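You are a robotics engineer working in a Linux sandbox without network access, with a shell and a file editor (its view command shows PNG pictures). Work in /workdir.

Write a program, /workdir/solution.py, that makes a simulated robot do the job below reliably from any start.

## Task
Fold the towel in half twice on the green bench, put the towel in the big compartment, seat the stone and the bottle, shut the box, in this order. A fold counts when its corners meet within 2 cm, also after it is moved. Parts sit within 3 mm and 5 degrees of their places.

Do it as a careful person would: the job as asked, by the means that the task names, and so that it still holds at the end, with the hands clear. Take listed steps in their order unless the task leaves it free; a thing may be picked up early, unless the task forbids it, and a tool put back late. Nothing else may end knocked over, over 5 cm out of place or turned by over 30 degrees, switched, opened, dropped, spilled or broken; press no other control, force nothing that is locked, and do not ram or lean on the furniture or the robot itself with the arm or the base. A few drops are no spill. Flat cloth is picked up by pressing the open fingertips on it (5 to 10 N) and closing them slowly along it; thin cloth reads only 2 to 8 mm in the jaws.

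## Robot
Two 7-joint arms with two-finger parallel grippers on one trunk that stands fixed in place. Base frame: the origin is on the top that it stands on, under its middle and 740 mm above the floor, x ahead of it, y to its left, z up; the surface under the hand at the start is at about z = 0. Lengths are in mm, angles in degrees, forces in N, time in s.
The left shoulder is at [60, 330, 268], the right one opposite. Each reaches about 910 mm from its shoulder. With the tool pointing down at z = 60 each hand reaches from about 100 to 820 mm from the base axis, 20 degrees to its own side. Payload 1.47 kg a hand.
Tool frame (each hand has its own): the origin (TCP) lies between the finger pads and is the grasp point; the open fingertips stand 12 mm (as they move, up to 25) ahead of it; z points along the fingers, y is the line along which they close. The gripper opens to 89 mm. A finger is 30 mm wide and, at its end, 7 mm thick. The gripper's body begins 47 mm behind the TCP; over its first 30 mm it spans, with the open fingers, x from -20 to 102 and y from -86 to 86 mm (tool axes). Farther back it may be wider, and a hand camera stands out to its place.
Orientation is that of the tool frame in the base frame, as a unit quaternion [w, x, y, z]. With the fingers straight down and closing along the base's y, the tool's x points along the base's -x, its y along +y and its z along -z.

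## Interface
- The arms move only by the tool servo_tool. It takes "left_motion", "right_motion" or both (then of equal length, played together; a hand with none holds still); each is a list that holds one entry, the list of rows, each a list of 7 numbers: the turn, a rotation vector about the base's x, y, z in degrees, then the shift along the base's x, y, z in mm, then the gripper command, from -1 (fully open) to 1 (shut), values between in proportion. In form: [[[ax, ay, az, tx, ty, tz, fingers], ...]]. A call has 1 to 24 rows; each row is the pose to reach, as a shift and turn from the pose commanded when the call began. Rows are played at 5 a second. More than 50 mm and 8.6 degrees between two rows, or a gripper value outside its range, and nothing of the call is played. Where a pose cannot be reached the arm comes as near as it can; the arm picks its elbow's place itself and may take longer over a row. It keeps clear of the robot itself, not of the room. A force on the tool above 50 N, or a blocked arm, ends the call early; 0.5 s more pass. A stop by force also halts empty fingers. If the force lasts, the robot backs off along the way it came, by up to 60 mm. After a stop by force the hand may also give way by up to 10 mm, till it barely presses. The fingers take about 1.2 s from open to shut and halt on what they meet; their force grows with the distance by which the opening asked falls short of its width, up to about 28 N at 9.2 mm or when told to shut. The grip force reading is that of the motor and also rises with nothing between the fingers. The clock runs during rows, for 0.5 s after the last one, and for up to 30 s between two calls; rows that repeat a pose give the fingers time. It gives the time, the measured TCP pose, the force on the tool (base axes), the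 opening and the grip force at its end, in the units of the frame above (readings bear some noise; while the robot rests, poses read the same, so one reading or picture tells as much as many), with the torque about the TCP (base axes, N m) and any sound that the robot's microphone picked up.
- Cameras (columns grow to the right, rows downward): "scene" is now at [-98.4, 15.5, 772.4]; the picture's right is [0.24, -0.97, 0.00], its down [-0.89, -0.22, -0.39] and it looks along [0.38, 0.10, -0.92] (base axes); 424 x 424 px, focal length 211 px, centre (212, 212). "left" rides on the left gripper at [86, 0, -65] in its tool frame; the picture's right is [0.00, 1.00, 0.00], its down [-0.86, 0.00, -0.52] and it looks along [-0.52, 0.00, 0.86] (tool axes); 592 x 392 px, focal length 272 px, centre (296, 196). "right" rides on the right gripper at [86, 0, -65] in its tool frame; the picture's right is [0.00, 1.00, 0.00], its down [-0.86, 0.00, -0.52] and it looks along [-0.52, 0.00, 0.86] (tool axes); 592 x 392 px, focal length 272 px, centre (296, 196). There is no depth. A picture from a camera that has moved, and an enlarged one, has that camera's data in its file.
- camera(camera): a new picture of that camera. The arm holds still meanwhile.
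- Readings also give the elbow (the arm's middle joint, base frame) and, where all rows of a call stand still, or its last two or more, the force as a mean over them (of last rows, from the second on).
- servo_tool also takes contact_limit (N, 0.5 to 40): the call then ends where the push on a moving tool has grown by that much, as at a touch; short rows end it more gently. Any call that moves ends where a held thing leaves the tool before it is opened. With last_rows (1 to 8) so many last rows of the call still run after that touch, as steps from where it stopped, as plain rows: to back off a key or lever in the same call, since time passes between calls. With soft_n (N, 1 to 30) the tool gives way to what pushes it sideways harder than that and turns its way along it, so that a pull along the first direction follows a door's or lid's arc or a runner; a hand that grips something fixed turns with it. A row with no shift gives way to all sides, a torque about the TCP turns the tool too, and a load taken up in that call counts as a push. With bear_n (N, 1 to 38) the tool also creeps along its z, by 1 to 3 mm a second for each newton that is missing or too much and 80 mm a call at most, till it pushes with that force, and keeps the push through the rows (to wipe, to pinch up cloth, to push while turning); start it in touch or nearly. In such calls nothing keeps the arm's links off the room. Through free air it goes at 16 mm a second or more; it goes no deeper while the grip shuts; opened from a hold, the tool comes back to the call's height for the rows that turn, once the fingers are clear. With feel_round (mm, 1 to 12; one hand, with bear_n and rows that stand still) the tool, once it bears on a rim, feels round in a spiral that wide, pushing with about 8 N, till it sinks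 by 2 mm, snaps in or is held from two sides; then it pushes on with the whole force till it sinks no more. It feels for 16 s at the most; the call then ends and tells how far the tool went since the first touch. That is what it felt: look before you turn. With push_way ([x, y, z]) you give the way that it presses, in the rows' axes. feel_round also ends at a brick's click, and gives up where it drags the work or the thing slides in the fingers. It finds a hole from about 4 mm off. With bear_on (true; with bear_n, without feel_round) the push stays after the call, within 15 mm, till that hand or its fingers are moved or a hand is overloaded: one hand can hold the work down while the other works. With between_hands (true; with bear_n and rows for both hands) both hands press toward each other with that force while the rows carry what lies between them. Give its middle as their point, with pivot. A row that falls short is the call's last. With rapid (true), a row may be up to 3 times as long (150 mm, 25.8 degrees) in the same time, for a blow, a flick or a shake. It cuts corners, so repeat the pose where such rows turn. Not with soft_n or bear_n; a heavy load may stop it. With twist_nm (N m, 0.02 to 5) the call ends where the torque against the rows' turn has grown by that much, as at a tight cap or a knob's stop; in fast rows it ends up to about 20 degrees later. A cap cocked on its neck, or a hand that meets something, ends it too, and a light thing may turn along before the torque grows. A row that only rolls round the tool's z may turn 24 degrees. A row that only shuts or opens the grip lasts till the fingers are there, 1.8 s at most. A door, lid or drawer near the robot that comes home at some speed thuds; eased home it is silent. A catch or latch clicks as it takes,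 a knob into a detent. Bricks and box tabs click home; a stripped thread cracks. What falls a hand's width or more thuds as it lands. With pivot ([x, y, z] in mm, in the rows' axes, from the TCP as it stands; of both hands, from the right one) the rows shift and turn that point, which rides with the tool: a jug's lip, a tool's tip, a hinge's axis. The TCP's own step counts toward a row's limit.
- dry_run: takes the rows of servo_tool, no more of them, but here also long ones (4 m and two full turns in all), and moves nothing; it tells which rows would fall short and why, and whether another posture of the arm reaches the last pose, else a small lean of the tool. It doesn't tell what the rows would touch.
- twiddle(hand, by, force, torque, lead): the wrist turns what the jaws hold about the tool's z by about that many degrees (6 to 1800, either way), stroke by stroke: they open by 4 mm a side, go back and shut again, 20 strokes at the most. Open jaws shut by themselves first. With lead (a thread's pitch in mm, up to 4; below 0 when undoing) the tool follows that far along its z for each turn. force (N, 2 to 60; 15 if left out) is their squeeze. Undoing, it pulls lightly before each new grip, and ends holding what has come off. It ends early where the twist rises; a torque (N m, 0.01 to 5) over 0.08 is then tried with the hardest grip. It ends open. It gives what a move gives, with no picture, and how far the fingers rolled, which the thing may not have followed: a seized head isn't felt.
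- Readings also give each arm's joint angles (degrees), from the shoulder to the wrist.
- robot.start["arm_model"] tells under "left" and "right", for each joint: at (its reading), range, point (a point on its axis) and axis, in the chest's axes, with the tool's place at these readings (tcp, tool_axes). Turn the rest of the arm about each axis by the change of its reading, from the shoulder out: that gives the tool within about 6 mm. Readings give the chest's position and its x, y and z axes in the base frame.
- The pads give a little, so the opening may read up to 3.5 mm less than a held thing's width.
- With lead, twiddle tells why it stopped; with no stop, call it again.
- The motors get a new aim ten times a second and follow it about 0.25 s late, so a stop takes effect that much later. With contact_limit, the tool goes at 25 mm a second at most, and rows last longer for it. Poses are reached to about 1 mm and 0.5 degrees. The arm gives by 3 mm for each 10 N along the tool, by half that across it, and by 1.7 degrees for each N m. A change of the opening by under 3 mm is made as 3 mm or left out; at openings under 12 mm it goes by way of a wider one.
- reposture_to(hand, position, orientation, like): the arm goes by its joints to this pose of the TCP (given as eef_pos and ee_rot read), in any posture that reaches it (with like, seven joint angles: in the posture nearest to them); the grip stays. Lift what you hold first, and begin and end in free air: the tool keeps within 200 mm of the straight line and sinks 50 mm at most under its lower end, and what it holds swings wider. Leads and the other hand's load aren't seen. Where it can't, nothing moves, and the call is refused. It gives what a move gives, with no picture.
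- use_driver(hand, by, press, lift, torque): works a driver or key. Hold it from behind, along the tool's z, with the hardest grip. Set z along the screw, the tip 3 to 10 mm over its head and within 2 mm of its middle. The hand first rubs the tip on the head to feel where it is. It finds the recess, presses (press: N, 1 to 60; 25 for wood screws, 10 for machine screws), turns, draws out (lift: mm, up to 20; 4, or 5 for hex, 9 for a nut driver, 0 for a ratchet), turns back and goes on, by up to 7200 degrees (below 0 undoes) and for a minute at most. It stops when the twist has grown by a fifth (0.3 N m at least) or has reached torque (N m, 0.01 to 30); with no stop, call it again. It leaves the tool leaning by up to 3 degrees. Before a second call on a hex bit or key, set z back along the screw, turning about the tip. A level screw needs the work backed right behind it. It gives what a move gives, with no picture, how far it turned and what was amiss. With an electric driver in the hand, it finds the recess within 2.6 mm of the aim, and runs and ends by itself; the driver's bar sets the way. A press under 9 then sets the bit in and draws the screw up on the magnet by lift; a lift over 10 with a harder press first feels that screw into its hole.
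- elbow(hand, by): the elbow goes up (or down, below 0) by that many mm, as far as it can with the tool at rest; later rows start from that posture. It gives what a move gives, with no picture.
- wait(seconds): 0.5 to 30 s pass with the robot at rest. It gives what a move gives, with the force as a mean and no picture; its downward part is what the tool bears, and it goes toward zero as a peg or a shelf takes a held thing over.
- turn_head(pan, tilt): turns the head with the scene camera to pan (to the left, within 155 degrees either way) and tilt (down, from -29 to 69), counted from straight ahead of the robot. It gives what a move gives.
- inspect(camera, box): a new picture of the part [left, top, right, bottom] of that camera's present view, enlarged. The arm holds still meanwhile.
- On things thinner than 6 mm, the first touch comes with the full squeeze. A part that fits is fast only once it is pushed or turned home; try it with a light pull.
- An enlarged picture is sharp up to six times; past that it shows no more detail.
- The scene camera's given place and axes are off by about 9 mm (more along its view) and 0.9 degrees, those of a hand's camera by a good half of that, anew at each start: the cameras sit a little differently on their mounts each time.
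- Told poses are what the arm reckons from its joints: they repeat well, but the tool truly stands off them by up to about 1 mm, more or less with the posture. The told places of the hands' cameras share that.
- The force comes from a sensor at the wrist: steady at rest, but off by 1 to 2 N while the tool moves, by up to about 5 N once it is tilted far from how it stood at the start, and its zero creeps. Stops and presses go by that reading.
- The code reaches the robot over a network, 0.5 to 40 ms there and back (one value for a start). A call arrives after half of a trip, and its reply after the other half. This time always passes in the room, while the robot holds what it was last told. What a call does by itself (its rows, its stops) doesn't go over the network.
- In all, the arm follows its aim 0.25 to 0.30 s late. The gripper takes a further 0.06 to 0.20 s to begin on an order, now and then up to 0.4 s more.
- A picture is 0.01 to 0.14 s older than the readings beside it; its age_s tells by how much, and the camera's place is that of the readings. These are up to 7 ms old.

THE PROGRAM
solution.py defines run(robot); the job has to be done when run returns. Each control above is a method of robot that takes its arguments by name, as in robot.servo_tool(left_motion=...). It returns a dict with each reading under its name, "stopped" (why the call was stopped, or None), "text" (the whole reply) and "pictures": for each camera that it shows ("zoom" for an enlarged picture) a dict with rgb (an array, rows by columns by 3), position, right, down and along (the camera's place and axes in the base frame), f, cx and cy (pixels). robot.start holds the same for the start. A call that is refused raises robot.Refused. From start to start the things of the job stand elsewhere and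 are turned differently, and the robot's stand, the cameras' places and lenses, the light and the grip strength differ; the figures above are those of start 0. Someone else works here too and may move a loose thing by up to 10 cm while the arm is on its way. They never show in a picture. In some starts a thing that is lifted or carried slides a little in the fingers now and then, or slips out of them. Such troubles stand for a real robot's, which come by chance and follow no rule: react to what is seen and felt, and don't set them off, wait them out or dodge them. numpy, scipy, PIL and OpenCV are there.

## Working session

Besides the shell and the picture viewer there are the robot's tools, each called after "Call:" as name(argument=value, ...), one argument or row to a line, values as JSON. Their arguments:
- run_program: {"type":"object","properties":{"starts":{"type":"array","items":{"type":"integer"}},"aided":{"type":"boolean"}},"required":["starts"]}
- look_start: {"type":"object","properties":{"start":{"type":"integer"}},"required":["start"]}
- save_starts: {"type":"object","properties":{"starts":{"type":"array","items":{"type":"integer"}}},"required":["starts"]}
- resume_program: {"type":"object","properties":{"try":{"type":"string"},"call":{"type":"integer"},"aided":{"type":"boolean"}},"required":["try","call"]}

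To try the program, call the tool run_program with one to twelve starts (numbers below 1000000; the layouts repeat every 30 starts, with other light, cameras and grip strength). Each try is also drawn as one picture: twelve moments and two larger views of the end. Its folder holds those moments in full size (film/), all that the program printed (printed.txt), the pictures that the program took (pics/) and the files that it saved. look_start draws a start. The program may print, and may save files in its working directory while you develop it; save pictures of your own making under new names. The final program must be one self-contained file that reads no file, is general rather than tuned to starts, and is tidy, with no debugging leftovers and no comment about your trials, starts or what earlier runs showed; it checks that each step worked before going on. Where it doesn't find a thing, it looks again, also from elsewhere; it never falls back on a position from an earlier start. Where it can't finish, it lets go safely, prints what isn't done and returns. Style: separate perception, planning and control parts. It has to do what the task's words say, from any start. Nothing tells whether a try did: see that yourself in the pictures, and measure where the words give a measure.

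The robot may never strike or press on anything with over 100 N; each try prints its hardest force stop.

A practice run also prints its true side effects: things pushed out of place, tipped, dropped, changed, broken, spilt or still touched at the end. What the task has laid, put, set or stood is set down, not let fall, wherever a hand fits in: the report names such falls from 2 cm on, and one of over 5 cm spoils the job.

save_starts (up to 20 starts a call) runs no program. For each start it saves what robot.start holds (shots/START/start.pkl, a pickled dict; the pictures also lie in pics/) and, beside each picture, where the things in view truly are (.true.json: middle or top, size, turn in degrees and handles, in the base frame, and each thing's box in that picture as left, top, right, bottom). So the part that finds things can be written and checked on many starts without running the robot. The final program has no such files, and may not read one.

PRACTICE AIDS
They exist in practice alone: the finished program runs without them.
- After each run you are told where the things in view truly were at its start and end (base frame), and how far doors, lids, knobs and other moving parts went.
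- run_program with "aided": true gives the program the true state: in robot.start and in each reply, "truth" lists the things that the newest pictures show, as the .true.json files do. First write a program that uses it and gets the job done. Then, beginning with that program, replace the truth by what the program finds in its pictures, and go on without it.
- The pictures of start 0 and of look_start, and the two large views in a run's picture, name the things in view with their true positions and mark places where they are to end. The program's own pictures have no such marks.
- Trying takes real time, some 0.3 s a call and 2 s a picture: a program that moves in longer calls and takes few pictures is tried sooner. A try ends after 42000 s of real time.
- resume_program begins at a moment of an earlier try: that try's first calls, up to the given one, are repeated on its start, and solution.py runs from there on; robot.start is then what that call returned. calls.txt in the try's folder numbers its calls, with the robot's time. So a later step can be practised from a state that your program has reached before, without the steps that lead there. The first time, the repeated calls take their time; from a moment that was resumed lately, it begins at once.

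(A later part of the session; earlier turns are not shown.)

```bash
cd /workdir; sed -n 520,760p src/g_strokes.py
```

```text
        if (pinch, jaw) not in self.meetings:
            meetings = [Meeting.after(pinch, jaw, (x, y, 480.0), swing)
                        for x, y, swing in itertools.product((350, 385, 420), range(-120, 121, 60), (0.0, 14.0, -14.0))]
            self.meetings[pinch, jaw] = min(meetings, key=lambda meeting: tightness(meeting.margin(self.room) / 1.5)
                                            - min(self.room.clearance(meeting.top[:2]), 120) / 60)
        return self.meetings[pinch, jaw]

    @staticmethod
    def _sheets(stroke, frames):
        return np.stack([placed(frames, *point)[..., :2] for point in stroke.sheet.lattice(50)], -2)

    def _free_frames(self, stroke):
        """The stations at which the cloth has room, how much, and the cost of the strokes that would follow."""
        if stroke.kind == "stow":
            middles = np.array([(*self.compartment.centre, self.compartment.yaw + turned) for turned in range(0, 360, 90)])
            return placed(middles, -64.0, -68.0 * stroke.side), np.full(4, 99.0), np.zeros(4)
        frames = np.array(list(itertools.product(range(0, 680, 22), range(-506, 507, 22), range(0, 360, 15))), float)
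        middles = placed(frames, stroke.sheet.centre[0])[:, :2]
        frames = frames[np.max([norm(middles - SHOULDER[hand][:2]) for hand in HANDS], axis=0) < 760]
        margins = self.grid.read(self.clearance, self._sheets(stroke, frames), -99.0).min(1)
        free = np.flatnonzero(margins > 0)
        free = free[np.linspace(0, len(free) - 1, min(len(free), 2500)).astype(int)]
        onward = np.array([self._costs(hold) for hold in stroke.next_holds(frames[free])])
        onward = np.minimum(onward - onward.min(initial=999.0), 2 * self.SHIFTING)
        return frames[free], margins[free], onward.min(0)

    def _workable(self, stroke, stance):
        """The stations at which a stance can make a stroke, their costs and the hands' difference in winding."""
        if stroke not in self.frames:
            self.frames[stroke] = self._free_frames(stroke)
        if (stroke, stance) not in self.stations:
            (frames, margins, onward), first = self.frames[stroke], None
            for key in ((stroke.way[-1][0] - stroke.release[1], 45.0), *stroke.way[::-1]):
                _, margin, winding = self._poise_at(stroke, stance, frames, key)
                first = winding if first is None else first
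                keep = (margin > 0) & (winding == first).all(0)
                frames, margins, onward, first = frames[keep], np.minimum(margins, margin)[keep], onward[keep], first[:, keep]
            if stroke.kind == "stow" and len(frames):
                ways = np.moveaxis([self._poise_at(stroke, stance, frames, key)[0] for key in stroke.way], 2, 0)
                margins = np.minimum(margins, [way_margin(stance, postures_at(stance, way[0]), way, self.room) - 3 for way in ways])
                onward = self.feeling(*stance, frames, stroke.side).clip(max=20.0)
            self.stations[stroke, stance] = frames, tightness(margins) + onward, first[0] - first[-1]
        return self.stations[stroke, stance]

    def _poise_at(self, stroke, stance, frames, key):
        along, height = key
        tilts, opening = (TILTS, 3.0) if height > 50 else ({"spread": TILTS[:3], "halve": (20.0, 5.0), "stow": (0.0, 15.0, -15.0)}[stroke.kind], 30.0)
        if stroke is HALVE and key == HALVE.way[SIGHTING]:
            tilts = TILTS[::2]
        return poise(stance, stroke.frames(frames, along), height, tilts, self.room, opening)

    def _passing(self, stance, keys):
        """What it costs a hand to pass one (frames, height, tilt, opening) after another."""
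        _, margins, turns = zip(*(poise(stance, [frames], height, [tilt], self.room, opening) for frames, height, tilt, opening in keys))
        return tightness(np.min(margins, axis=0) * (np.ptp(turns, axis=0)[0] == 0)) + stance[0].lean / 8

    def _taking(self, hold, stance):
        """For holds with arrays of frames: the jaws' first states, and what it costs a stance to make the stroke."""
        stroke = hold.stroke
        bitten, margin, winding = poise(stance, hold.bites, 0.0, TILTS[:1], self.room, stroke.opening + 6)
        states = [bitten]
        for *place, height in stroke.lifts:
            lifted, good = bitten.copy(), margin > 0
            lifted[:, good], high, high_winding = poise(stance, [placed(hold.bites[0][good], *place)], height, TILTS, self.room)
            margin[good] = np.where((high_winding == winding[:, good]).all(0), np.minimum(margin[good], high), 0.0)
            states.append(lifted)
        return states, tightness(margin) + (0.0 if stroke.kind == "pinch" else self._workable(stroke, stance)[1].min(initial=np.inf))

    def _crowding(self, points, loose, share=1.0):
        """The cost of the loose things that lie in the way of each set of points."""
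        return sum(self.IN_THE_WAY[name] * (prism.distance(points).min(-1, initial=999) < share * BERTH[name]) for name, prism in loose.items())

    def _docking(self, hold, loose):
        """For a scoop's hold with an array of frames: the cost of each way by each berth, and whether one slide gets there."""
        berths, _, costs = self._berths(hold.stroke)
        offsets, inwards = hold.bites[0][:, None] - berths, direction(berths[:, 2])
        run, aside, turned = (offsets[..., :2] * inwards).sum(-1), np.abs((offsets[..., :2] * left_of(inwards)).sum(-1)), np.abs(wrap(offsets[..., 2]))
        pushing = self.pushing[np.searchsorted(self.RUNS[:-1], run), np.arange(len(berths))]
        lined_up = (turned < 16) & (aside < 16) & (run < self.RUNS[-1]) & np.isfinite(pushing)
        ways = np.where(lined_up, pushing + run / 60, self.pushing[5] + 3 * self.SHIFTING + np.hypot(run - 200, aside) / 20) + turned / 12
        lanes = np.concatenate([self._sheets(hold.stroke, placed(berths, ahead)) for ahead in (0.0, 90.0)], -2)
        return ways + costs.min(0) + 2 * self._crowding(lanes, loose, 0.3), lined_up

    def _costs(self, hold, loose=None):
        """For holds with arrays of frames: the cost of the stroke in the best stance."""
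        if hold.stroke.scooped:
            return self._docking(hold, loose or {})[0].min(1, initial=np.inf)
        return np.min([self._taking(hold, stance)[1] for stance in hold.stroke.stances], axis=0)

    def onward(self, stroke, stance, carry, joints, loose, dread=1.0):
        """The best course for jaws that start from these postures and first pass the states `carry`, or None.

        `dread` weighs the cost of having loose things in the way.
        """
        frames, costs, twists = self._workable(stroke, stance)
        winding, sheets = windings(stance, carry[0], [joints[jaw.hand] for jaw in stance]), self._sheets(stroke, frames)
        costs = np.where(twists == winding[0] - winding[-1], costs + norm(frames[:, :2] - carry[0][0, :2]) / 150, np.inf)
        costs += dread * self._crowding(sheets, loose)
        for _ in range(12):
            if not np.isfinite(costs).any():
                break
            best = costs.argmin()
            keys = [self._poise_at(stroke, stance, frames[best:best + 1], key) for key in stroke.way]
            unwind = 360.0 * (keys[0][2][0, 0] - winding[0])
            lay = [states[:, 0] + [0, 0, unwind, 0, 0] for states, _, _ in keys]
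            middle = glide([carry[-1], lay[0]], 10.0)
            middle = middle[len(middle) // 2]
            middle[:, 3] = lay[0][:, 3]
            leaving = np.c_[placed(lay[-1], -stroke.release[1]), lay[-1][:, 3:] + [60.0, 0]]
            for pull in (0.0, 0.3, 0.6):
                via = middle + np.r_[pull * ((420.0, 0.0) - middle[:, :2].mean(0)), 0, 0, 0]
                if way_margin(stance, joints, [*carry, via, *lay, leaving], self.room) > 0:
                    return Course(stroke, stance, frames[best] + [0, 0, unwind], [*carry, via, lay[0]], lay[1:], costs[best])
            costs[(norm(frames[:, :2] - frames[best, :2]) < 40) & (np.abs(wrap(frames[:, 2] - frames[best, 2])) < 20)] = np.inf
        return None

    def halving(self, meeting, loose):
        """The best course on from a meeting of the hands, or None."""
        courses = [self.onward(HALVE, stance, [state], joints, loose) for stance, state, joints in meeting.hangs()]
        return min(filter(None, courses), key=lambda course: course.cost, default=None)

    def spreading(self, hand, top, loose):
        """A course that lays down a towel which hangs from a hand near `top`, or None."""
        stance = (Jaw(hand, SIDES[hand]),)
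        for facing, tilt in itertools.product((180.0, 135.0, 225.0), (20.0, 0.0, 40.0, -20.0)):
            state = np.array([[*top[:2], facing, 420.0, tilt]])
            joints = postures_at(stance, state)
            if arm_margin(hand, joints[hand], self.room, 3.0) > 0 and (course := self.onward(SPREAD, stance, [state], joints, loose, dread=20.0)):
                return course
        return None

    def _course(self, hold, stance, carry, loose):
        joints = postures_at(stance, carry[0])
        if hold.stroke.kind == "pinch":
            meeting = self._meeting(hold.stroke, *stance)
            sequel = way_margin(stance, joints, carry, self.room) > 0 and self.halving(meeting, loose)
            return sequel and Course(hold.stroke, stance, sequel.station, carry, [], sequel.cost, meeting, sequel)
        return self.onward(hold.stroke, stance, carry, joints, loose)

    def _scoop(self, stroke, berth, stance, tilts):
        """The course of a scooped stroke from a berth on, or None."""
        states = [stroke.state(berth, *key) for key in stroke.scoop_keys(*tilts)]
        joints = postures_at(stance, states[0])
        if way_margin(stance, joints, states, self.room) <= 0:
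            return None
        return Course(stroke, stance, berth, states[:13], states[13:], 0.0) if stroke.kind == "flip" else self.onward(stroke, stance, states, joints, {})

    def _slides(self, start, steps, costs):
        """Courses that slide the towel, pressed at the frame `start`, by the best of some steps for each stance."""
        for stance, turned in itertools.product(SHIFT.stances, self.HANDLE_TURNS) if len(steps) else ():
            totals = costs + self._passing(stance, [(start + part * steps + [0, 0, turned], 0.0, 0.0, SHIFT.opening) for part in (0, 0.5, 1)])
            states = [np.r_[start + part * steps[totals.argmin()] + [0, 0, turned], 0.0, 0.0][None] for part in (0, 1)]
            if np.isfinite(totals.min()) and way_margin(stance, postures_at(stance, states[0]), states, self.room, SHIFT.opening) > 0:
                yield Course(SHIFT, stance, states[1][0, :3], states[:1], states[1:], totals.min())

    def _pushes(self, hold, loose):
        """Courses that slide the towel straight to a berth and scoop it up there."""
        stroke, (frame,) = hold.stroke, hold.bites
        berths, pairs, scooping = self._berths(stroke)
        (costs,), (lined_up,) = self._docking(replace(hold, bites=[frame[None]]), loose)
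        for index in np.flatnonzero(lined_up & np.isfinite(costs)):
            for pair in np.argsort(scooping[:, index])[:np.isfinite(scooping[:, index]).sum()]:
                if sequel := self._scoop(stroke, berths[index], *pairs[pair]):
                    step = stroke.handle(berths[index]) - stroke.handle(frame)
                    slides = self._slides(stroke.handle(frame), np.r_[step[:2], wrap(step[2])][None], costs[[index]])
                    yield from (replace(slide, sequel=sequel) for slide in slides)
                    break
                scooping[pair, norm(berths - berths[index]) < 45] = np.inf

    def _shifts(self, hold, towel, loose):
        """Courses that slide the towel to where a hold can be taken with room to spare."""
        if towel.overlaps(self.box):
            return []
        if hold.stroke.scooped:
            self._berths(hold.stroke)[2][:, self._docking(replace(hold, bites=[hold.bites[0][None]]), loose)[1][0]] += self.SHIFTING / 2
        start = np.r_[towel.prism.centre, hold.bites[0][2]]
        steps = np.array(list(itertools.product(range(-360, 361, 24), range(-360, 361, 24), range(-180, 181, 18))), float)
        steps[:, 2] += wrap(self.room.bench.yaw - start[2], 18.0)
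        rims = [np.stack([moved(point, start, start + part * steps) for point in at_height(towel.outline[::30], 0.0)], 1) for part in (0, 0.3, 0.6, 1)]
        first, *midway, last = (-self.grid.read(self.clearance, rim, -99.0).min(1) for rim in rims)
        midway, allowed = np.max(midway, axis=0), -5.0 if hold.stroke.scooped else 30.0
        keep = (midway < np.maximum(1.5 * allowed, first + 5)) & (last < allowed - 10 * hold.stroke.scooped) & (norm(steps) > 20)
        costs = norm(steps[:, :2]) / 40 + np.abs(steps[:, 2]) / 16 + 0.2 * (midway.clip(0) + (last + 10).clip(0))
        steps, costs = steps[keep], costs[keep] + 2 * self._crowding(np.concatenate(rims[1:], 1)[keep], loose, 0.3)
        for slip in np.array([(0, 0, 0), (18, 18, 12), (-18, -18, 12), (18, -18, -12), (-18, 18, -12)]) / (1 + hold.stroke.scooped):
            costs = costs + self._costs(hold.moved(start, start + steps + slip), loose).clip(max=90.0 if any(slip) else np.inf) / (8 if any(slip) else 1.2)
            keep = np.argsort(costs)[:min(np.isfinite(costs).sum(), 400)]
            steps, costs = steps[keep], costs[keep]
        return self._slides(start, steps, costs * 0.75 + hold.cost)

    def courses(self, holds, towel, loose, shifts_made):
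        """Courses for these holds or towards them, the most promising first. `loose` has the things that can be put aside."""
        options = [(course.cost, None, None, course) for hold in holds if hold.stroke.scooped for course in self._pushes(hold, loose)]
        for stroke in {hold.stroke for hold in holds if not hold.stroke.scooped}:
            group = [hold for hold in holds if hold.stroke == stroke]
            for stance in stroke.stances:
                carry, costs = self._taking(Hold(stroke, list(np.swapaxes([hold.bites for hold in group], 0, 1))), stance)
                options += [(group[index].cost + costs[index], group[index], stance, [states[:, index] for states in carry])
                            for index in np.flatnonzero(np.isfinite(costs))]
        shifting = self.SHIFTING * (1 + shifts_made)
        options += [(hold.cost + shifting + 15, hold, None, None) for hold in sorted(holds, key=lambda hold: hold.cost)[:4]]
        while options:
            options.sort(key=lambda option: -option[0])
            cost, hold, stance, carry = options.pop()
            if hold is None:
                yield carry
            elif stance is None:
                options += [(course.cost + shifting, None, None, course) for course in self._shifts(hold, towel, loose)]
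            elif course := self._course(hold, stance, carry, loose):
                yield replace(course, cost=cost)


def plan_approach(course, room):
    """The posture just over the bite, or None if the arm cannot get there."""
    (jaw,), opening = course.stance, course.stroke.opening
    joints, idle = upright_posture(jaw.hand, jaw.pose(course.carry[0][0] + [0, 0, 0, 85.0, 0])), resting_posture(other(jaw.hand))
    refused = any(arm == jaw.hand and np.abs(joints - posture).max() < 2 for arm, posture in room.refused)
    if refused or min(arm_margin(jaw.hand, joints, room, opening), pair_margin({jaw.hand: joints})) <= 0:
        return None
    route = find_route(jaw.hand, resting_posture(jaw.hand), joints, lambda trial: posture_gap(jaw.hand, trial, room, idle, opening), room)
    return joints if route else None


def plan_parking(thing, course, towel, room):
    """A carry that takes a thing out of a course's way, and as far as can be out of the reach that the hands share."""
    def cost_of(points):
        shared = np.max([norm(points - SHOULDER[hand][:2]) for hand in HANDS], axis=0).min(1)
        return 0.3 * (850 - shared).clip(0) + 3 * (BERTH[thing.name] + 25 - course.sweeps(towel, points).min(1)).clip(0)

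    carries = (plan_carry(thing, goals, costs, room) for goals, costs in free_poses(thing, room, cost_of))
    return next((carry for carry in carries if carry), None)
```

```bash
cd /workdir; cat src/j_folder.py
```

```text
class Folder:
    """Handles the towel. `stroke` is the last one that laid it down, at the frame `station`; that is None once its folds are spoilt."""

    FOUR_LAYERS, TIP_REACHES = (3.65, 8.0), np.array([(14.5, 14.5), (18.5, 9.0), (9.0, 18.5)])

    def __init__(self, place, packer):
        self.place, self.arms, self.eyes, self.packer = place, place.arms, place.eyes, packer
        self.planner = StrokePlanner(place.room, place.things["box"], place.edges)
        self.stance = self.state = self.stroke = self.station = self.middle = None
        self.failed_bites, self.shifts_made = [], 0

    @property
    def hands(self):
        return [jaw.hand for jaw in self.stance]

    @property
    def joints(self):
        return {hand: self.arms.joints(hand) for hand in self.hands}

    @property
    def holding(self):
        return [self.arms.holds_cloth(hand) for hand in self.hands]

    @property
    def loose(self):
        return {name: thing.prism for name, thing in self.place.things.items() if name in SEATS}

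    def _check_grip(self):
        if not all(self.holding):
            raise Trouble("the towel is not in the fingers")

    def _see(self, hand):
        return Towel([self.eyes.look(hand)], self.place.bench)

    def _play(self, states, openings=None, **options):
        openings = [self.arms.opening[self.hands[0]]] * len(states) if openings is None else openings
        paths = {jaw.hand: [jaw.pose(state[index], max(opening, 3.0)) for state, opening in zip(states, openings)]
                 for index, jaw in enumerate(self.stance)}
        touched = self.arms.play(paths, dict.fromkeys(paths, openings), lenient=True, **options)
        self.state = states[-1].copy()
        return touched

    def _glide(self, states, step, settle=0, **options):
        return self._play([*glide([self.state, *states], step), *[states[-1]] * settle], **options)

    def _at_height(self, height):
        return np.c_[self.state[:, :3], np.full(len(self.state), height), self.state[:, 4]]

    def _tip_height(self):
        return self.arms.pose(self.hands[0]).outward([0, 0, tip_length(0.0)])[2]

    def _choose(self, holds):
        """The best course for one of the holds, with the loose things taken out of its way."""
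        place = self.place
        covered = [name for name, prism in self.loose.items() if place.towel.depth_inside(prism.centre) > 0]
        spots = self.failed_bites + [self.loose[name].centre for name in covered] * 3
        holds = [replace(hold, cost=hold.cost + 25 * sum(norm(bite[:2] - spot) < 35 for bite in hold.bites for spot in spots))
                 for hold in holds]
        for course in self.planner.courses(holds, place.towel, self.loose, self.shifts_made):
            approaches = [plan_approach(part, place.room.without(*SEATS)) for part in (course, course.sequel)[:1 + course.ends_at_berth]]
            if all(approach is not None for approach in approaches):
                for name in SEATS:
                    if name not in covered:
                        self._clear(name, course)
                return course, approaches
        raise Trouble("the hands do not get at the towel")

    def _clear(self, name, course):
        place = self.place
        berth = BERTH[name] if course.stroke.kind in ("spread", "pinch") else BERTH[name] / 4
        for _ in range(6):
            if name not in place.things or course.sweeps(place.towel, place.things[name].prism.lattice(15)).min() > berth:
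                return
            with contextlib.suppress(Trouble):
                place.measure(name)
                self.packer.put_aside(name, lambda thing: plan_parking(thing, course, place.towel, place.room))

    def _laid(self, stroke, station):
        self.stroke, self.station, self.middle, self.shifts_made = stroke, station, stroke.middle(station), 0

    def _feel(self, frame, floor):
        """Pats a spot with the shut fingertips. Returns how far over the height `floor` they come to rest."""
        over = PAT.state(frame[None], 0.0, floor + 24.0)
        height = max(self.state[0, 3], over[0, 3])
        self._glide([self._at_height(height), PAT.state(frame[None], 0.0, height), over], 20.0, settle=2)
        self._glide([self._at_height(floor + 4.0)], 6.0, contact_limit=4.0)
        self._play([self._at_height(self._tip_height())] * 7, bear_n=PAT.force)
        felt = self._tip_height() - floor
        note("FEEL", floor, felt); _S["feel"] = felt
        self._glide([over], 20.0)
        return felt

    def _find_stack(self, stroke, guess, floor):
        """Looks at the four tips from over the cloth. Returns the frame of the twice folded towel."""
        self._glide([PAT.state(placed(guess, 12.0, 75.0 * stroke.side * (self.stance[0].side != stroke.side))[None], 0.0, 95.0)], 30.0)
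        self._play([self.state], [0.0])
        towel = Towel([self.eyes.look(self.hands[0])], self.place.bench, floor + 3.0, "box" if floor else "bench")
        peek2("loosed", self); tw("loosed", guess)
        return placed(towel.square_corner(*stroke.tips(towel.aligned(guess))), 0.0, 0.0, -45 * stroke.side)

    def _tips_meet(self, stroke, stack, floor):
        """Feels whether all four layers reach to the corner of the twice folded towel."""
        spots = (placed(stack, ahead - 7.0, stroke.side * (aside - 15.0)) for ahead, aside in self.TIP_REACHES)
        tw("tips", stack)
        meet = any(self.FOUR_LAYERS[0] < self._feel(spot, floor) < self.FOUR_LAYERS[1] for spot in spots)
        self._glide([self._at_height(90.0)], 20.0)
        hfelt(stack)
        return meet

    def _aim_pinch(self, course):
        """Looks at the corner from just over it. Returns the frames for the pinch."""
        bite, way = course.carry[0][0, :3], course.stroke.side
        tip = placed(bite, -PINCH_ROOM, -way * PINCH_INSET, 45 * way)
        corner = self._see(self.hands[0]).corner_near(tip[:2], tip[2], 15.0, 0.1)
        if corner is None:
            raise Trouble("the towel is not where it was")
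        frame = next(hold.bites[0] for hold in pinching_holds(corner.frame, corner.spread) if hold.stroke == course.stroke)
        tw(f"pinch {corner.point - tip[:2]} {corner.spread:.0f} {wrap(frame[2] - bite[2]):.0f}", frame)
        return np.r_[frame[:2], bite[2] + wrap(frame[2] - bite[2])][None]

    def _take_stance(self, jaw, state):
        self.stance, self.state = (jaw,), state
        self.arms.move({jaw.hand: jaw.pose(state[0], max(self.arms.opening[jaw.hand], 3.0))}, step=20.0, settle=1)

    def _arrive(self, course, approach):
        """Brings the open jaw over the start of a course."""
        place, (jaw,) = self.place, course.stance
        place.rest(other(jaw.hand))
        place.rise(jaw.hand)
        self.arms.grip({jaw.hand: course.stroke.opening})
        place.go(jaw.hand, approach)
        self._take_stance(jaw, course.carry[0] + [0, 0, 0, 75.0, 0])

    def _take_hold(self, course):
        """Presses the fingertips on the cloth and, unless it is only to slide, rubs it up between them."""
        rub, (jaw,) = RUBS[course.stroke.kind], course.stance
        frames = self._aim_pinch(course) if course.stroke.kind == "pinch" else course.carry[0][:, :3]
        if not self.place.towel.is_seen_by(self.eyes.look(jaw.hand)):
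            raise Trouble("the towel is not where it was")
        self._glide([rub.state(frames, rub.first, 44.0)], 20.0, settle=3)
        self._glide([rub.state(frames, rub.first)], 6.0, contact_limit=6.0)
        if (self.arms.pose(jaw.hand).point - jaw.pose(self.state[0], rub.first).point)[2] > 14:
            raise Trouble("the fingers met something under the towel")
        if not self.place.towel.is_seen_by(self.eyes.look(jaw.hand)):
            raise Trouble("the towel is not where it was")
        if course.stroke is not SHIFT:
            self._play([rub.state(frames, opening) for opening in rub.openings], rub.openings, bear_n=rub.force)
            self._play([self.state] * 3)
            self._check_grip()
            if self.arms.width(jaw.hand) > 20:
                raise Trouble("the fingers hold more than cloth")

    def _slide(self, course):
        """Slides the towel over the bench."""
        start, force = course.carry[0][0, :3], RUBS["shift"].force
        self._play([self._at_height(2.0)] * 3, bear_n=force)
        self._glide(course.lay, 12.0, settle=2, bear_n=force)
        self._glide([self._at_height(80.0)], 20.0)
        self.middle = moved(np.r_[self.place.towel.prism.centre, 0.0], start, course.station)[:2]
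        self.station = None if self.station is None else moved(self.station, start, course.station)
        self.shifts_made += 1

    def _scoop(self, course):
        """Reaches under the hem that stands out over the bench's edge, raises it and shuts the jaw on it."""
        shut, openings = course.carry[0], np.r_[np.linspace(FULL_OPENING, 0.0, 9), 0.0, 0.0]
        under = 23.0 - 21.0 * np.tan(np.radians(shut[0, 4]))
        peek2("pushed", self); tw("pushed", placed(shut[0], -SCOOP_DEPTH, -course.stroke.offsets[0]))
        self._glide([scooping_state(shut, FULL_OPENING, 40.0, -15.0)], 20.0, settle=3)
        if self._glide([scooping_state(shut, FULL_OPENING, *key) for key in ((40, 20), (28, 42), (under, 42), (1, 8), (0, 0))], 10.0, contact_limit=7.0):
            self._glide([scooping_state(shut, FULL_OPENING, 40.0, down) for down in (20, -40)], 10.0)
            raise Trouble("the fingers met something at the edge of the bench")
        peek2("raised", self)
        self._play([scooping_state(shut, opening) for opening in openings], openings)
        self._play([self.state] * 2)
        peek2("bitten", self); tw(f"bitten {self.arms.width(self.hands[0])}", placed(shut[0], -SCOOP_DEPTH, -course.stroke.offsets[0]))
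        self._check_grip()

    def _release(self, stroke):
        """Opens the jaws, rising so that a tilted one does not dig in, draws them off the hem and lifts them."""
        (opening, back, away), parts = stroke.release, np.r_[np.linspace(0, 1, 9)[1:], 1.0]
        step = np.c_[placed(self.state, -back) - self.state[:, :3], opening / 2 * np.abs(np.sin(np.radians(self.state[:, 4]))), [0.0]]
        self._play([self.state + part * step for part in parts], opening * parts)
        self._glide([np.c_[placed(self.state, back - away), self.state[:, 3:] + (2.0, 0.0)]], 6.0)
        self._glide([self._at_height(85.0)], 15.0)

    def _lift(self, course):
        self.station = None
        self._glide(course.carry[1:], 22.0 if course.stroke.scooped else 32.0, settle=2)
        self._check_grip()

    def _spread(self, course):
        """Draws the hanging towel out over the bench."""
        self._glide(course.lay, 20.0, settle=1)
        self._check_grip()
        self._release(SPREAD)
        self._laid(SPREAD, course.station)

    def _aim_halving(self, station):
        """The station that suits the corners on the bench, or None unless the hands' cameras show both lying flat."""
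        sights = [self._see(hand) for hand in self.hands]
        corners = [next(filter(None, (towel.corner_near(tips[:2], tips[2], 80.0, 0.4) for towel in towels)), None)
                   for tips, towels in zip(HALVE.tips(station), (sights, sights[::-1]))]
        note("resting", [c and (Rect(station[:2], station[2], (0, 0)).inward(c.point), round(c.spread), round(c.merit, 2)) for c in corners]); tw("resting", station)
        if None in corners or abs(norm(corners[0].point - corners[1].point) - TOWEL_SIDE) > 12:
            return None
        left, right = (corner.point for corner in corners)
        return np.r_[(left + right) / 2, station[2] + wrap(heading(left_of(right - left)) - station[2])]

    def _stretch(self):
        """Moves the hands apart till the hem between them is taut. Returns how far apart they are then."""
        apart, tensions = at_height(unit(self.state[:, :2] - self.state[::-1, :2]), 0.0), []
        for _ in range(16):
            self._play([self.state + np.c_[1.25 * apart, np.zeros((2, 2))]] * 3)
            tensions.append(-np.mean([self.arms.force(hand) @ way for hand, way in zip(self.hands, apart)]))
            if tensions[-1] - min(tensions[-4:]) > 1.0:
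                break
        note("SPAN", norm(self.state[0, :2] - self.state[1, :2]), np.round(tensions, 1))
        return norm(self.state[0, :2] - self.state[1, :2]) - 2.0

    def _spread_from_air(self, hand, top):
        """Draws out on the bench a towel that hangs from a hand near `top`."""
        course = self.planner.spreading(hand, top, self.loose)
        if course is None:
            raise Trouble("there is no room to lay the towel down")
        self.place.steer(hand, course.stance[0].pose(course.carry[0][0]))
        self.stance, self.state = course.stance, course.carry[0]
        self._lift(course)
        self._spread(course)

    def _halve(self, pinch):
        """Lays the lower half on the bench and the held corners on its corners."""
        unfurler = Unfurler(self.place, pinch.meeting)
        try:
            depth = unfurler.unfurl()
        except Trouble:
            return self._spread_from_air(unfurler.give_up(), pinch.meeting.top)
        return self._halve2(pinch.sequel, pinch.meeting.runner, depth)

    def _halve2(self, course, runner, depth):
        stash(self, course, depth)
        self.stance, self.state = course.stance, course.carry[0]
        self.arms.move({jaw.hand: jaw.pose(state) for jaw, state in zip(self.stance, self.state)}, step=20.0, settle=2, lenient=True)
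        inset = TOWEL_SIDE - HOLDER_GRIP[1] - self._stretch()
        grips = [(depth, inset) if hand == runner else HOLDER_GRIP for hand in self.hands]
        states = halving_states(course, course.station, grips)
        self._glide([spanned(state, norm(states[0][0, :2] - states[0][1, :2])) for state in course.carry[1:-1]] + states[:1], 28.0, settle=5)
        peek2("hang", self)
        for tries_left in (2, 1, 0):
            self._glide(states[1:SIGHTING + 1], 22.0, settle=1)
            self._check_grip()
            peek2("lay", self)
            station = self._aim_halving(course.station)
            if station is not None or not tries_left:
                break
            self._glide([states[2], states[1] + [0, 0, 0, 40, 0]], 28.0, settle=5)
        station = course.station if station is None else station
        for key, step in ((5, 18.0), (6, 16.0), (7, 10.0)):
            self._glide([halving_states(course, station, grips)[key]], step, settle=1)
            self._check_grip()
            better = self._aim_halving(station) if key == 5 else None
            station = station if better is None else better
        peek2("down", self); tw("down", station)
        self._play([self.state] * 4, [5.0, 10.0, 14.0, 14.0])
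        self._glide([np.c_[placed(self.state, -22.0), self.state[:, 3:] + (2.0, 0.0)]], 6.0)
        self._glide([self._at_height(70.0)], 15.0)
        peek2("off", self); tw("halved", station)
        self._laid(HALVE, station)

    def _flip(self, course):
        """Lays the held end on the other one and checks both folds."""
        stroke, (jaw,), stowing = course.stroke, course.stance, STOWS[-course.stroke.side]
        station = placed(np.r_[self._see(jaw.hand).square_corner(*stroke.tips(course.station))[:2], course.station[2]], -stroke.length)
        guess = placed(station, stroke.length, 0.0, 180.0)
        peek2("carried", self); tw(f"carried {station - course.station}", guess)
        self._glide([state + np.r_[station - course.station, 0, 0] for state in course.lay], 14.0, settle=1)
        self._check_grip()
        peek2("landed", self); tw("landed", guess)
        self._release(stroke)
        self._laid(stroke, station)
        self._take_stance(Jaw(jaw.hand, -jaw.side), PAT.state(placed(guess, 12.0)[None], 0.0, 95.0))
        stack = self._find_stack(stowing, guess, 0.0)
        bare = max((placed(stack, ahead, aside * stowing.side) for ahead, aside in ((-16, 0), (-16, 30), (10, -26), (35, -26))),
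                   key=lambda frame: min(self.planner.room.clearance(frame[:2]), 30.0))
        if not self._tips_meet(stowing, stack, self._feel(bare, 0.0)):
            self.station = None

    def _stow(self, course):
        """Lays the folded towel in the box and checks its corners."""
        stroke, station, (jaw,) = course.stroke, course.station, course.stance
        peek2("carried", self); tw("carried", self.state[0])
        self._glide(course.lay, 16.0, settle=1)
        peek2("landed", self); tw("landed", station)
        self._release(stroke)
        self._laid(stroke, station)
        if np.isfinite(self.planner.feeling(jaw, station[None], stroke.side)):
            self._take_stance(replace(jaw, lean=0.0), PAT.state(placed(station, 12.0)[None], 0.0, 95.0))
            stack, ledge = self._find_stack(stroke, station, BOX_FLOOR), placed(station, 12.0, -29.5 * stroke.side)
            top = self.planner.box.height if self.planner.box.distance(ledge) > -BOX_WALL else INSERT_TOP
            if norm(stack - station) > 45 or not self._tips_meet(stroke, stack, BOX_FLOOR + self._feel(ledge, top)):
                self.station = None

    def let_go(self):
        """Opens the fingers close over whatever is under them and takes the hands up."""
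        arms = self.arms
        if not self.stance:
            return
        hands, self.stance = [hand for hand in HANDS if hand in self.hands or arms.holds_cloth(hand)], None
        for hand in hands:
            if arms.holds_cloth(hand) and arms.aim[hand].point[2] > 60:
                with contextlib.suppress(Trouble):
                    arms.move({hand: arms.aim[hand].at(50.0)}, step=10.0, lenient=True, contact_limit=6.0)
        if min(arms.opening[hand] for hand in hands) < 30:
            arms.grip(dict.fromkeys(hands, 56.0), rows=4)
        middle = np.mean([arms.aim[hand].point for hand in hands], axis=0)
        with contextlib.suppress(Trouble):
            arms.move({hand: arms.aim[hand].shifted(max(100 - middle[2], 1.0) * UP) for hand in hands}, step=20.0, lenient=True)
            arms.move({hand: arms.aim[hand].shifted(25 * UP + 20 * unit(arms.aim[hand].point - middle)) for hand in hands}, lenient=True)

    @property
    def stowed(self):
        return self.station is not None and self.stroke.kind == "stow"

    def check_inside(self):
        """Looks whether all of the towel lies in the compartment."""
        place = self.place
        compartment = compartment_of(place.measure("box"))
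        towel = Towel([place.look_at(at_height(compartment.centre, 20.0))], place.bench, BOX_FLOOR + 5.0)
        note("INSIDE", compartment.distance(towel.outline).max(), towel.area)
        if compartment.distance(towel.outline).max() > 10:
            self.station = None

    def find_holds(self):
        """Looks at the towel. Returns the holds that take it further: to the next fold if the last one is good."""
        place, kind = self.place, self.stroke and self.stroke.kind
        near, self.middle = self.middle, None
        towel = place.find_towel(near)
        if towel.overlaps(place.things["box"].prism):
            place.look_round(place.things["box"])
            self.planner = StrokePlanner(place.room, place.things["box"], place.edges)
            return plucking_holds(towel)
        holds = folded_holds(towel, self.stroke, self.station) if self.station is not None and kind in ("halve", "flip") else []
        return holds or (plucking_holds(towel) if kind == "flip" else unfolding_holds(towel))

    def make(self, holds):
        """Makes the stroke of the best of these holds, or slides the towel to where it can be made."""
        course, approaches = self._choose(holds)
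        note("COURSE", course.stroke.kind, course.stance, course.cost, course.carry[0][:, :3].round().tolist(), course.station)
        if course.ends_at_berth:
            brink = course.sequel.brink
            course = course.fitted_to(edge_near(self.place.look_at(at_height(brink, 0.0), 300.0), brink))
            hedge(course.sequel, brink)
        self.failed_bites += list(course.carry[0][:, :2])
        try:
            self._arrive(course, approaches[0])
            self._take_hold(course)
            if course.stroke is SHIFT:
                self._slide(course)
                if course := course.sequel:
                    self._arrive(course, approaches[1])
                    self._scoop(course)
            if course:
                self._lift(course)
                {"pinch": self._halve, "flip": self._flip, "stow": self._stow, "spread": self._spread}[course.stroke.kind](course)
            self.failed_bites = []
        finally:
            self.let_go()
```

```bash
cd /workdir; cat src/h_control.py
```

```text
# ======================================================================================
# Control
# ======================================================================================

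def persist(step, tries):
    """Repeats a step, which looks anew each time, till it goes through."""
    for tries_left in range(tries - 1, -1, -1):
        try:
            return step()
        except Trouble:
            if not tries_left:
                raise


class Arms:
    """Moves the arms and keeps the last readings and the commanded poses."""

    ROWS_PER_CALL = 21

    def __init__(self, robot):
        self.robot = robot
        self.reply = robot.start
        self.aim = {hand: self.pose(hand) for hand in HANDS}
        self.opening = {hand: min(self.width(hand) + 0.1, FULL_OPENING) for hand in HANDS}
        self.refused = []

    def pose(self, hand):
        w, x, y, z = self.reply[f"{hand}_ee_rot"]
        return Pose(np.array(self.reply[f"{hand}_eef_pos"], float), Rotation.from_quat([x, y, z, w]).as_matrix())

    def joints(self, hand):
        return np.array(self.reply[f"{hand}_joint angles"], float) * JOINT_SIGNS[hand]

    def width(self, hand):
        return float(self.reply[f"{hand}_grip_width"])

    def holds_cloth(self, hand):
        return self.opening[hand] < 1 and self.width(hand) > 0.8

    def force(self, hand):
        return np.array(self.reply[f"{hand}_wrist_force"], float)

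    def load(self, hand):
        """The force on the tool and the moment about its origin, in N and N mm."""
        return np.array([self.reply[f"{hand}_wrist_force"], self.reply[f"{hand}_moment"]], float) * [[1], [1000]]

    def _rows(self, hand, poses, openings):
        """The rows for these poses; a hand that has fallen behind catches up over several of them."""
        aim, last, rows = self.aim[hand], self.aim[hand], []
        for pose, opening in zip(poses, openings):
            shift, swing = pose.point - last.point, turn_vector(pose.axes @ last.axes.T)
            part = 1 / max(1.0, norm(shift) / 49.0, norm(swing) / 8.5)
            last = Pose(last.point + part * shift, turn_matrix(part * swing) @ last.axes)
            rows.append([*turn_vector(last.axes @ aim.axes.T), *(last.point - aim.point), np.clip(1 - 2 * opening / FULL_OPENING, -1, 1)])
        return [np.array(rows).tolist()]

    def play(self, paths, openings=None, lenient=False, **options):
        """Plays a list of poses for each given hand. Returns whether a touch that was asked for ended it.

        With `lenient` the hands go on when something leaves their fingers or they fall a little short of a pose.
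        """
        count = max(len(path) for path in paths.values())
        paths = {hand: list(path) + [path[-1]] * (count - len(path)) for hand, path in paths.items()}
        grips = {hand: np.broadcast_to((openings or self.opening)[hand], count) for hand in paths}
        first = 0
        while first < count:
            part = slice(first, min(first + self.ROWS_PER_CALL, count))
            motions = {f"{hand}_motion": self._rows(hand, paths[hand][part], grips[hand][part]) for hand in paths}
            try:
                self.reply = self.robot.servo_tool(**motions, **options)
            except self.robot.Refused as refusal:
                raise Trouble(f"a move was refused: {refusal}")
            stopped = self.reply["stopped"] or ""
            hitch = re.search(r"row (\d+).*left the tool", stopped) if stopped else re.search(r"out of reach.*?row (\d+)", self.reply["text"])
            first = min(first + max(int(hitch[1]), 1), part.stop) if hitch else part.stop
            for hand in paths:
                self.opening[hand] = float(grips[hand][first - 1])
                lost = stopped or hitch or "bear_n" in options or "soft_n" in options
                self.aim[hand] = self.pose(hand) if lost else paths[hand][first - 1]
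            if "as much as was asked" in stopped or "feel_round" in options:
                return True
            near = all(norm(self.pose(hand).point - paths[hand][first - 1].point) < (80 if stopped else 30) for hand in paths)
            if (stopped or hitch) and not (lenient and hitch and near):
                raise Trouble(stopped or "out of reach")
        return False

    def move(self, goals, step=45.0, settle=0, **options):
        """Takes the given hands on straight ways to their goals, all arriving together."""
        count = max(len(straight(self.aim[hand], goal, step)) for hand, goal in goals.items())
        return self.play({hand: straight(self.aim[hand], goal, count=count) + [goal] * settle
                          for hand, goal in goals.items()}, **options)

    def shift(self, hand, shift, **options):
        return self.move({hand: self.aim[hand].shifted(shift)}, **options)

    def settle(self, hand, goal):
        """Moves to `goal` and takes up what the arm falls short of it."""
        self.move({hand: goal}, settle=1)
        pose = self.pose(hand)
        self.move({hand: Pose(2 * goal.point - pose.point, goal.axes @ pose.axes.T @ goal.axes)}, settle=1)

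    def grip(self, openings, rows=1):
        ramps = {hand: np.linspace(self.opening[hand], opening, rows + 1)[1:] for hand, opening in openings.items()}
        self.play({hand: [self.aim[hand]] * rows for hand in openings}, ramps, lenient=True)

    def open(self, hand):
        if self.opening[hand] < FULL_OPENING - 0.5:
            self.grip({hand: FULL_OPENING})

    def reposture(self, hand, joints):
        pose = arm_chain(hand, joints)[2]
        x, y, z, w = Rotation.from_matrix(pose.axes).as_quat()
        try:
            self.reply = self.robot.reposture_to(hand=hand, position=pose.point.tolist(), orientation=[w, x, y, z],
                                                 like=(joints * JOINT_SIGNS[hand]).tolist())
        except self.robot.Refused as refusal:
            self.refused.append((hand, joints))
            raise Trouble(f"a posture was refused: {refusal}")
        arrived = norm(self.pose(hand).point - pose.point) < 4.0
        self.aim[hand] = pose if arrived else self.pose(hand)
        if self.reply["stopped"] or not arrived:
            raise Trouble(self.reply["stopped"] or "the arm did not reach its posture")

    def wait(self, seconds):
        self.reply = self.robot.wait(seconds=seconds)


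class Eyes:
    """Takes the pictures and learns how the cameras sit on their mounts."""

    def __init__(self, arms):
        self.arms = arms
        self.mounts = {name: [] for name in (*HANDS, "scene")}
        self.last = {}

    def _view(self, name, picture):
        mount = np.median(self.mounts[name], axis=0) if self.mounts[name] else np.zeros(6)
        return View(picture, mount, self.last[name].bench_tint if name in self.last else None)

    def look(self, name):
        view = self._view(name, self.arms.robot.camera(camera=name)["pictures"][name])
        if name in HANDS and self.arms.width(name) > FULL_OPENING - 1 and len(self.mounts[name]) < 7:
            mount = hand_camera_mount(view, self.arms.pose(name), self.arms.width(name))
            if mount is not None:
                self.mounts[name].append(mount)
                view = view.mounted(np.median(self.mounts[name], axis=0))
        self.last[name] = view
        return view

    def turn_head(self, pan, tilt):
        self.arms.reply = self.arms.robot.turn_head(pan=float(pan), tilt=tilt)
        return self.look("scene")

    def enlarge(self, name, points):
        """A new picture of that part of a camera's last view in which these points lie."""
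        whole = self.last[name]
        pixels, size = whole.project(points), np.array(whole.rgb.shape[1::-1])
        sides = size * min((np.ptp(pixels, axis=0) / size).max(), 1.0)
        first = ((pixels.min(0) + pixels.max(0) - sides) / 2).clip(0, size - sides)
        box = [int(value) for value in (*first, *(first + sides))]
        return self._view(name, self.arms.robot.inspect(camera=name, box=box)["pictures"]["zoom"])


class Workplace:
    """Keeps what is known about the bench and takes the hands safely about it."""

    def __init__(self, robot):
        self.arms = Arms(robot)
        self.eyes = Eyes(self.arms)
        self.bench = self.wall = self.edges = self.towel = None
        self.things = {}

    @property
    def room(self):
        prisms = {name: thing.prism for name, thing in self.things.items()}
        if self.towel is not None:
            prisms["towel"] = self.towel.prism
        point, normal = self.wall
        return Room(self.bench, [(point + normal * (20.0 if self.eyes.mounts["scene"] else 50.0), normal)], prisms,
                    self.arms.refused)

    def _route(self, hand, joints, load=None):
        arms = self.arms
        room = self.room.without(load.name) if load else self.room
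        points = arms.pose(hand).inward(load.skin) if load else None

        def gap_of(postures):
            return posture_gap(hand, postures, room, arms.joints(other(hand)), arms.width(hand), points)

        route = find_route(hand, arms.joints(hand), joints, gap_of, room)
        if route is None:
            arms.refused.append((hand, joints))
            raise Trouble(f"no clear way for the {hand} arm")
        return route

    def go(self, hand, joints, load=None):
        if np.abs(joints - self.arms.joints(hand)).max() > 1.0:
            for posture in self._route(hand, joints, load):
                self.arms.reposture(hand, posture)

    @staticmethod
    def _posture(hand, pose):
        joints = upright_posture(hand, pose)
        if joint_slack(joints) < 0:
            raise Trouble(f"the {hand} arm cannot take that pose")
        return joints

    def travel(self, hand, pose, load=None):
        self.go(hand, self._posture(hand, pose), load)

    def steer(self, hand, pose):
        """Like `travel`, but slowly and with the tool led all along its way."""
        route = [self.arms.joints(hand), *self._route(hand, self._posture(hand, pose))]
        if len(route) > 2: note("STEER detour", hand, np.round(route))
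        way = np.concatenate([np.linspace(start, goal, int(norm(goal - start) / 7) + 2)[1:] for start, goal in zip(route, route[1:])])
        self.arms.play({hand: [arm_chain(hand, joints)[2] for joints in way] + [pose] * 2}, lenient=True)

    def rise(self, *hands):
        """Takes the hands up from the bench, round whatever part of the robot is over them."""
        for _ in range(3):
            low = {hand: self.arms.aim[hand].at(125.0) for hand in hands if self.arms.aim[hand].point[2] < 115.0}
            try:
                return low and self.arms.move(low)
            except Trouble:
                for hand in low:
                    self._give_way(hand)

    def rest(self, *hands):
        """Takes the hands out of the way; where one is in the other's way, it parts them first."""
        self.rise(*hands)
        order = sorted(hands, key=lambda hand: norm(self.arms.aim[hand].point - SHOULDER[hand]))
        for tries_left in range(5, -1, -1):
            try:
                for hand in order:
                    self.go(hand, resting_posture(hand))
                return
            except Trouble:
                self.arms.refused[:] = [(arm, joints) for arm, joints in self.arms.refused if (joints != resting_posture(arm)).any()]
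                if not tries_left:
                    raise
                self._give_way(hand)
                order = [other(hand), hand]

    def _give_way(self, hand):
        """Rights a hand and shifts it a little, the way that gives its arm the most room."""
        arms, aim = self.arms, self.arms.aim[hand]
        axes = turn_matrix(35 * np.cross(UP, aim.axes[:, 2])) @ aim.axes
        goals = [Pose(aim.point + 40 * unit(way), axes) for way in itertools.product((-1, 0, 1), (-1, 0, 1), (0, 1))]
        postures = np.array([follow(hand, arms.joints(hand), [goal])[0] for goal in goals])
        margins = np.minimum(arm_margin(hand, postures, self.room.without("towel").with_open_box(), arms.width(hand)),
                             arms_gap({hand: postures, other(hand): arms.joints(other(hand))}) - 33)
        with contextlib.suppress(Trouble):
            arms.move({hand: goals[margins.argmax()]}, step=15.0, lenient=True)

    def _aim_camera(self, target, distance, avoid=None):
        """Points a hand's camera at a target from well away from the point `avoid`. Returns the hand, or None."""
        for hand in sorted(HANDS * 2, key=lambda hand: abs(norm(target - SHOULDER[hand]) - 480)):
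            joints = looking_posture(hand, target, distance, self.room, self.arms.joints(hand), avoid)
            if joints is not None:
                self.rest(other(hand))
                self.rise(hand)
                with contextlib.suppress(Trouble):
                    self.go(hand, joints)
                    self.arms.open(hand)
                    return hand
        self.rest(*HANDS)
        self.overlook()
        return None

    def overlook(self):
        return self.eyes.turn_head(self.bench.centre[1] / 15 if self.bench else 0.0, 62.0)

    def look_at(self, target, distance=340.0, avoid=None):
        hand = self._aim_camera(target, distance, avoid)
        return self.eyes.look(hand) if hand else self.eyes.enlarge("scene", target + drum(200, 0, 40))

    def scan(self, points, distance):
        """Three enlarged pictures of some points from a row of places, and then one of all that is round them."""
        arms, target = self.arms, (points.min(0) + points.max(0)) / 2
        hand = self._aim_camera(target, distance) or self._aim_camera(target, 400.0)
        if hand is None:
            raise Trouble("no hand gets a look at the towel")
        whole, start = self.eyes.look(hand), arms.aim[hand]
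        shifts = np.linspace(-0.38, 0.38, 11)[:, None] * distance * start.axes[:, 1]
        ends = []
        for way in (shifts[5::-1], shifts[5:]):
            postures = follow(hand, arms.joints(hand), [start.shifted(shift) for shift in way])
            gaps = posture_gap(hand, postures, self.room, arms.joints(other(hand)))
            ends.append(way[np.cumprod(np.minimum(posture_margin(hand, postures, self.room), gaps - 10)[1:] > 0).sum()])
        views = []
        for shift in np.linspace(*ends, 3)[[0, 2, 1]]:
            arms.move({hand: start.shifted(shift)}, settle=2, lenient=True)
            views.append(self.eyes.enlarge(hand, points - shift))
        return views + [whole]

    def _note(self, views, names):
        """Notes where the views show the named things."""
        found = [find_thing(view, name, self.bench) for view in views for name in names]
        for thing, _ in sorted(found, key=lambda match: -match[1]):
            if thing and thing.name not in self.things and all(
                    known.prism.distance(thing.centre) > 0 for known in self.things.values()):
                self.things[thing.name] = turn_insert_ahead(views, thing) if thing.name == "box" else thing

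    def search(self, names, looks):
        """Looks for things anew: with the head, then with the hands wherever the bare bench has not been seen."""
        for name in names:
            self.things.pop(name, None)
        self.rest(*HANDS)
        self.overlook()
        views = overview = [self.eyes.enlarge("scene", at_height(self.bench.outward((along, 0.0)), 0.0) + drum(330, 0, 40))
                            for along in (-290.0, 0.0, 290.0)]
        unseen = replace(self.bench, size=np.subtract(self.bench.size, 60)).lattice(20)
        for looks_left in range(looks, -1, -1):
            self._note(views, [name for name in names if name not in self.things])
            for view in views:
                points = at_height(unseen, 0.0)
                unseen = unseen[(view.sample(view.material("bench"), view.project(points)) < 0.5) | (view.pixel_size(points) > 2.4)]
            hidden = unseen[self.room.without("towel").clearance(unseen) > 12]
            if set(names) <= set(self.things) or not len(hidden) or not looks_left:
                break
            near = norm(hidden[:, None] - hidden) < 130
            spot = hidden[near[near.sum(1).argmax()]].mean(0)
            views = [self.look_at(at_height(spot, 0.0))]
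            unseen = unseen[norm(unseen - spot) > 110]
        return overview

    def measure(self, name):
        """Looks at a thing from near by; searches the bench, the box and the lid if it is not where it was."""
        if name not in self.things or not self.look_round(self.things[name]):
            last = self.things.get(name)
            self.search([name], 10)
            guesses = [self.things[name]] if name in self.things else []
            guesses += [Thing(name, standing(prism.centre, last.yaw if last else 0.0))
                        for prism in self.room.without(name, "stone", "bottle").prisms.values()]
            if not any(self.look_round(guess) for guess in guesses):
                raise Trouble(f"the {name} was not found")
        return self.things[name]

    def look_round(self, guess):
        """Looks for a thing near a guess, from two sides if need be. Returns whether it is found."""
        name, target = guess.name, at_height(guess.centre, 20.0)
        distance = 340.0 if name in ("box", "lid") else 270.0
        views = []
        for _ in range(2):
            views.append(self.look_at(target, distance, views[0].pose.point if views else None))
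            if self.recognise(views[-1], guess):
                return True
        thing = name != "box" and locate_roughly(views, name, guess.centre, guess.yaw)
        if thing:
            self.things[name] = thing
        return bool(thing)

    def recognise(self, view, guess):
        """Notes where a view shows a thing lying on the bare bench near a guess. Returns whether it does."""
        name = guess.name
        thing, support = fit_thing([view], name, (*guess.centre, guess.yaw), standing if guess.upright else lying)
        if support < 0.6 or not looks_right(view, thing):
            thing, _ = find_thing(view, name, disc(guess.centre, 250.0))
        others = self.room.without(name, "towel", "stone", "bottle").prisms.values() if name != "box" else ()
        if thing is None or any(prism.distance(thing.prism.lattice(20)).min() < -6 for prism in others):
            return False
        self.things[name] = turn_insert_ahead([view], thing) if name == "box" else thing
        return True

    def find_towel(self, near=None):
        """Looks at the towel till nearly all of its outline has been seen against the bench, and then scans it."""
        if near is None:
            self.rest(*HANDS)
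            near = Towel([self.overlook()], self.bench).prism.centre
        views = []
        for _ in range(3):
            views.append(self.look_at(at_height(near, 0.0), 500.0, views[-1].pose.point if views else None))
            self.towel = Towel(views, self.bench)
            if (~self.towel.free).sum() < 60:
                break
            near = (self.towel.prism.centre + self.towel.outline[~self.towel.free].mean(0)) / 2
        self._note(views, [name for name in SEATS if name not in self.things])
        rim = self.towel.outline + 25 * unit(self.towel.outline - self.towel.prism.centre)
        distance = np.clip(1.15 * norm(np.array(self.towel.prism.size)), 360.0, 500.0)
        self.towel = Towel(self.scan(at_height(rim, 5.0), distance) + views * (len(views) > 1), self.bench)
        return self.towel

    def _learn_mount(self, hand):
        """Shows a hand's camera its open fingers before one background after another."""
        self.arms.open(hand)
        for wrist in (0.0, 100.0, -100.0, 50.0, -50.0):
            if len(self.eyes.mounts[hand]) < 3:
                self.go(hand, np.r_[resting_posture(hand)[:6], wrist])
                self.eyes.look(hand)
        self.rest(hand)

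    def survey(self):
        self.bench, self.wall = find_bench(self.overlook())
        self.rest(*HANDS)
        for hand in HANDS:
            self._learn_mount(hand)
        self.bench, self.wall = find_bench(self.overlook())
        overview = self.search(["box", "lid"], 5)
        self.eyes.mounts["scene"] = [scene_camera_mount(overview, [self.measure("lid"), self.measure("box")])]
        self.eyes.last["scene"] = self.eyes.last["scene"].mounted(self.eyes.mounts["scene"][0])
        self.bench, self.wall = find_bench(self.eyes.last["scene"])
        self.edges = open_edges(self.eyes.last["scene"], self.bench, self.wall)
        self.search(["stone", "bottle"], 5)
```

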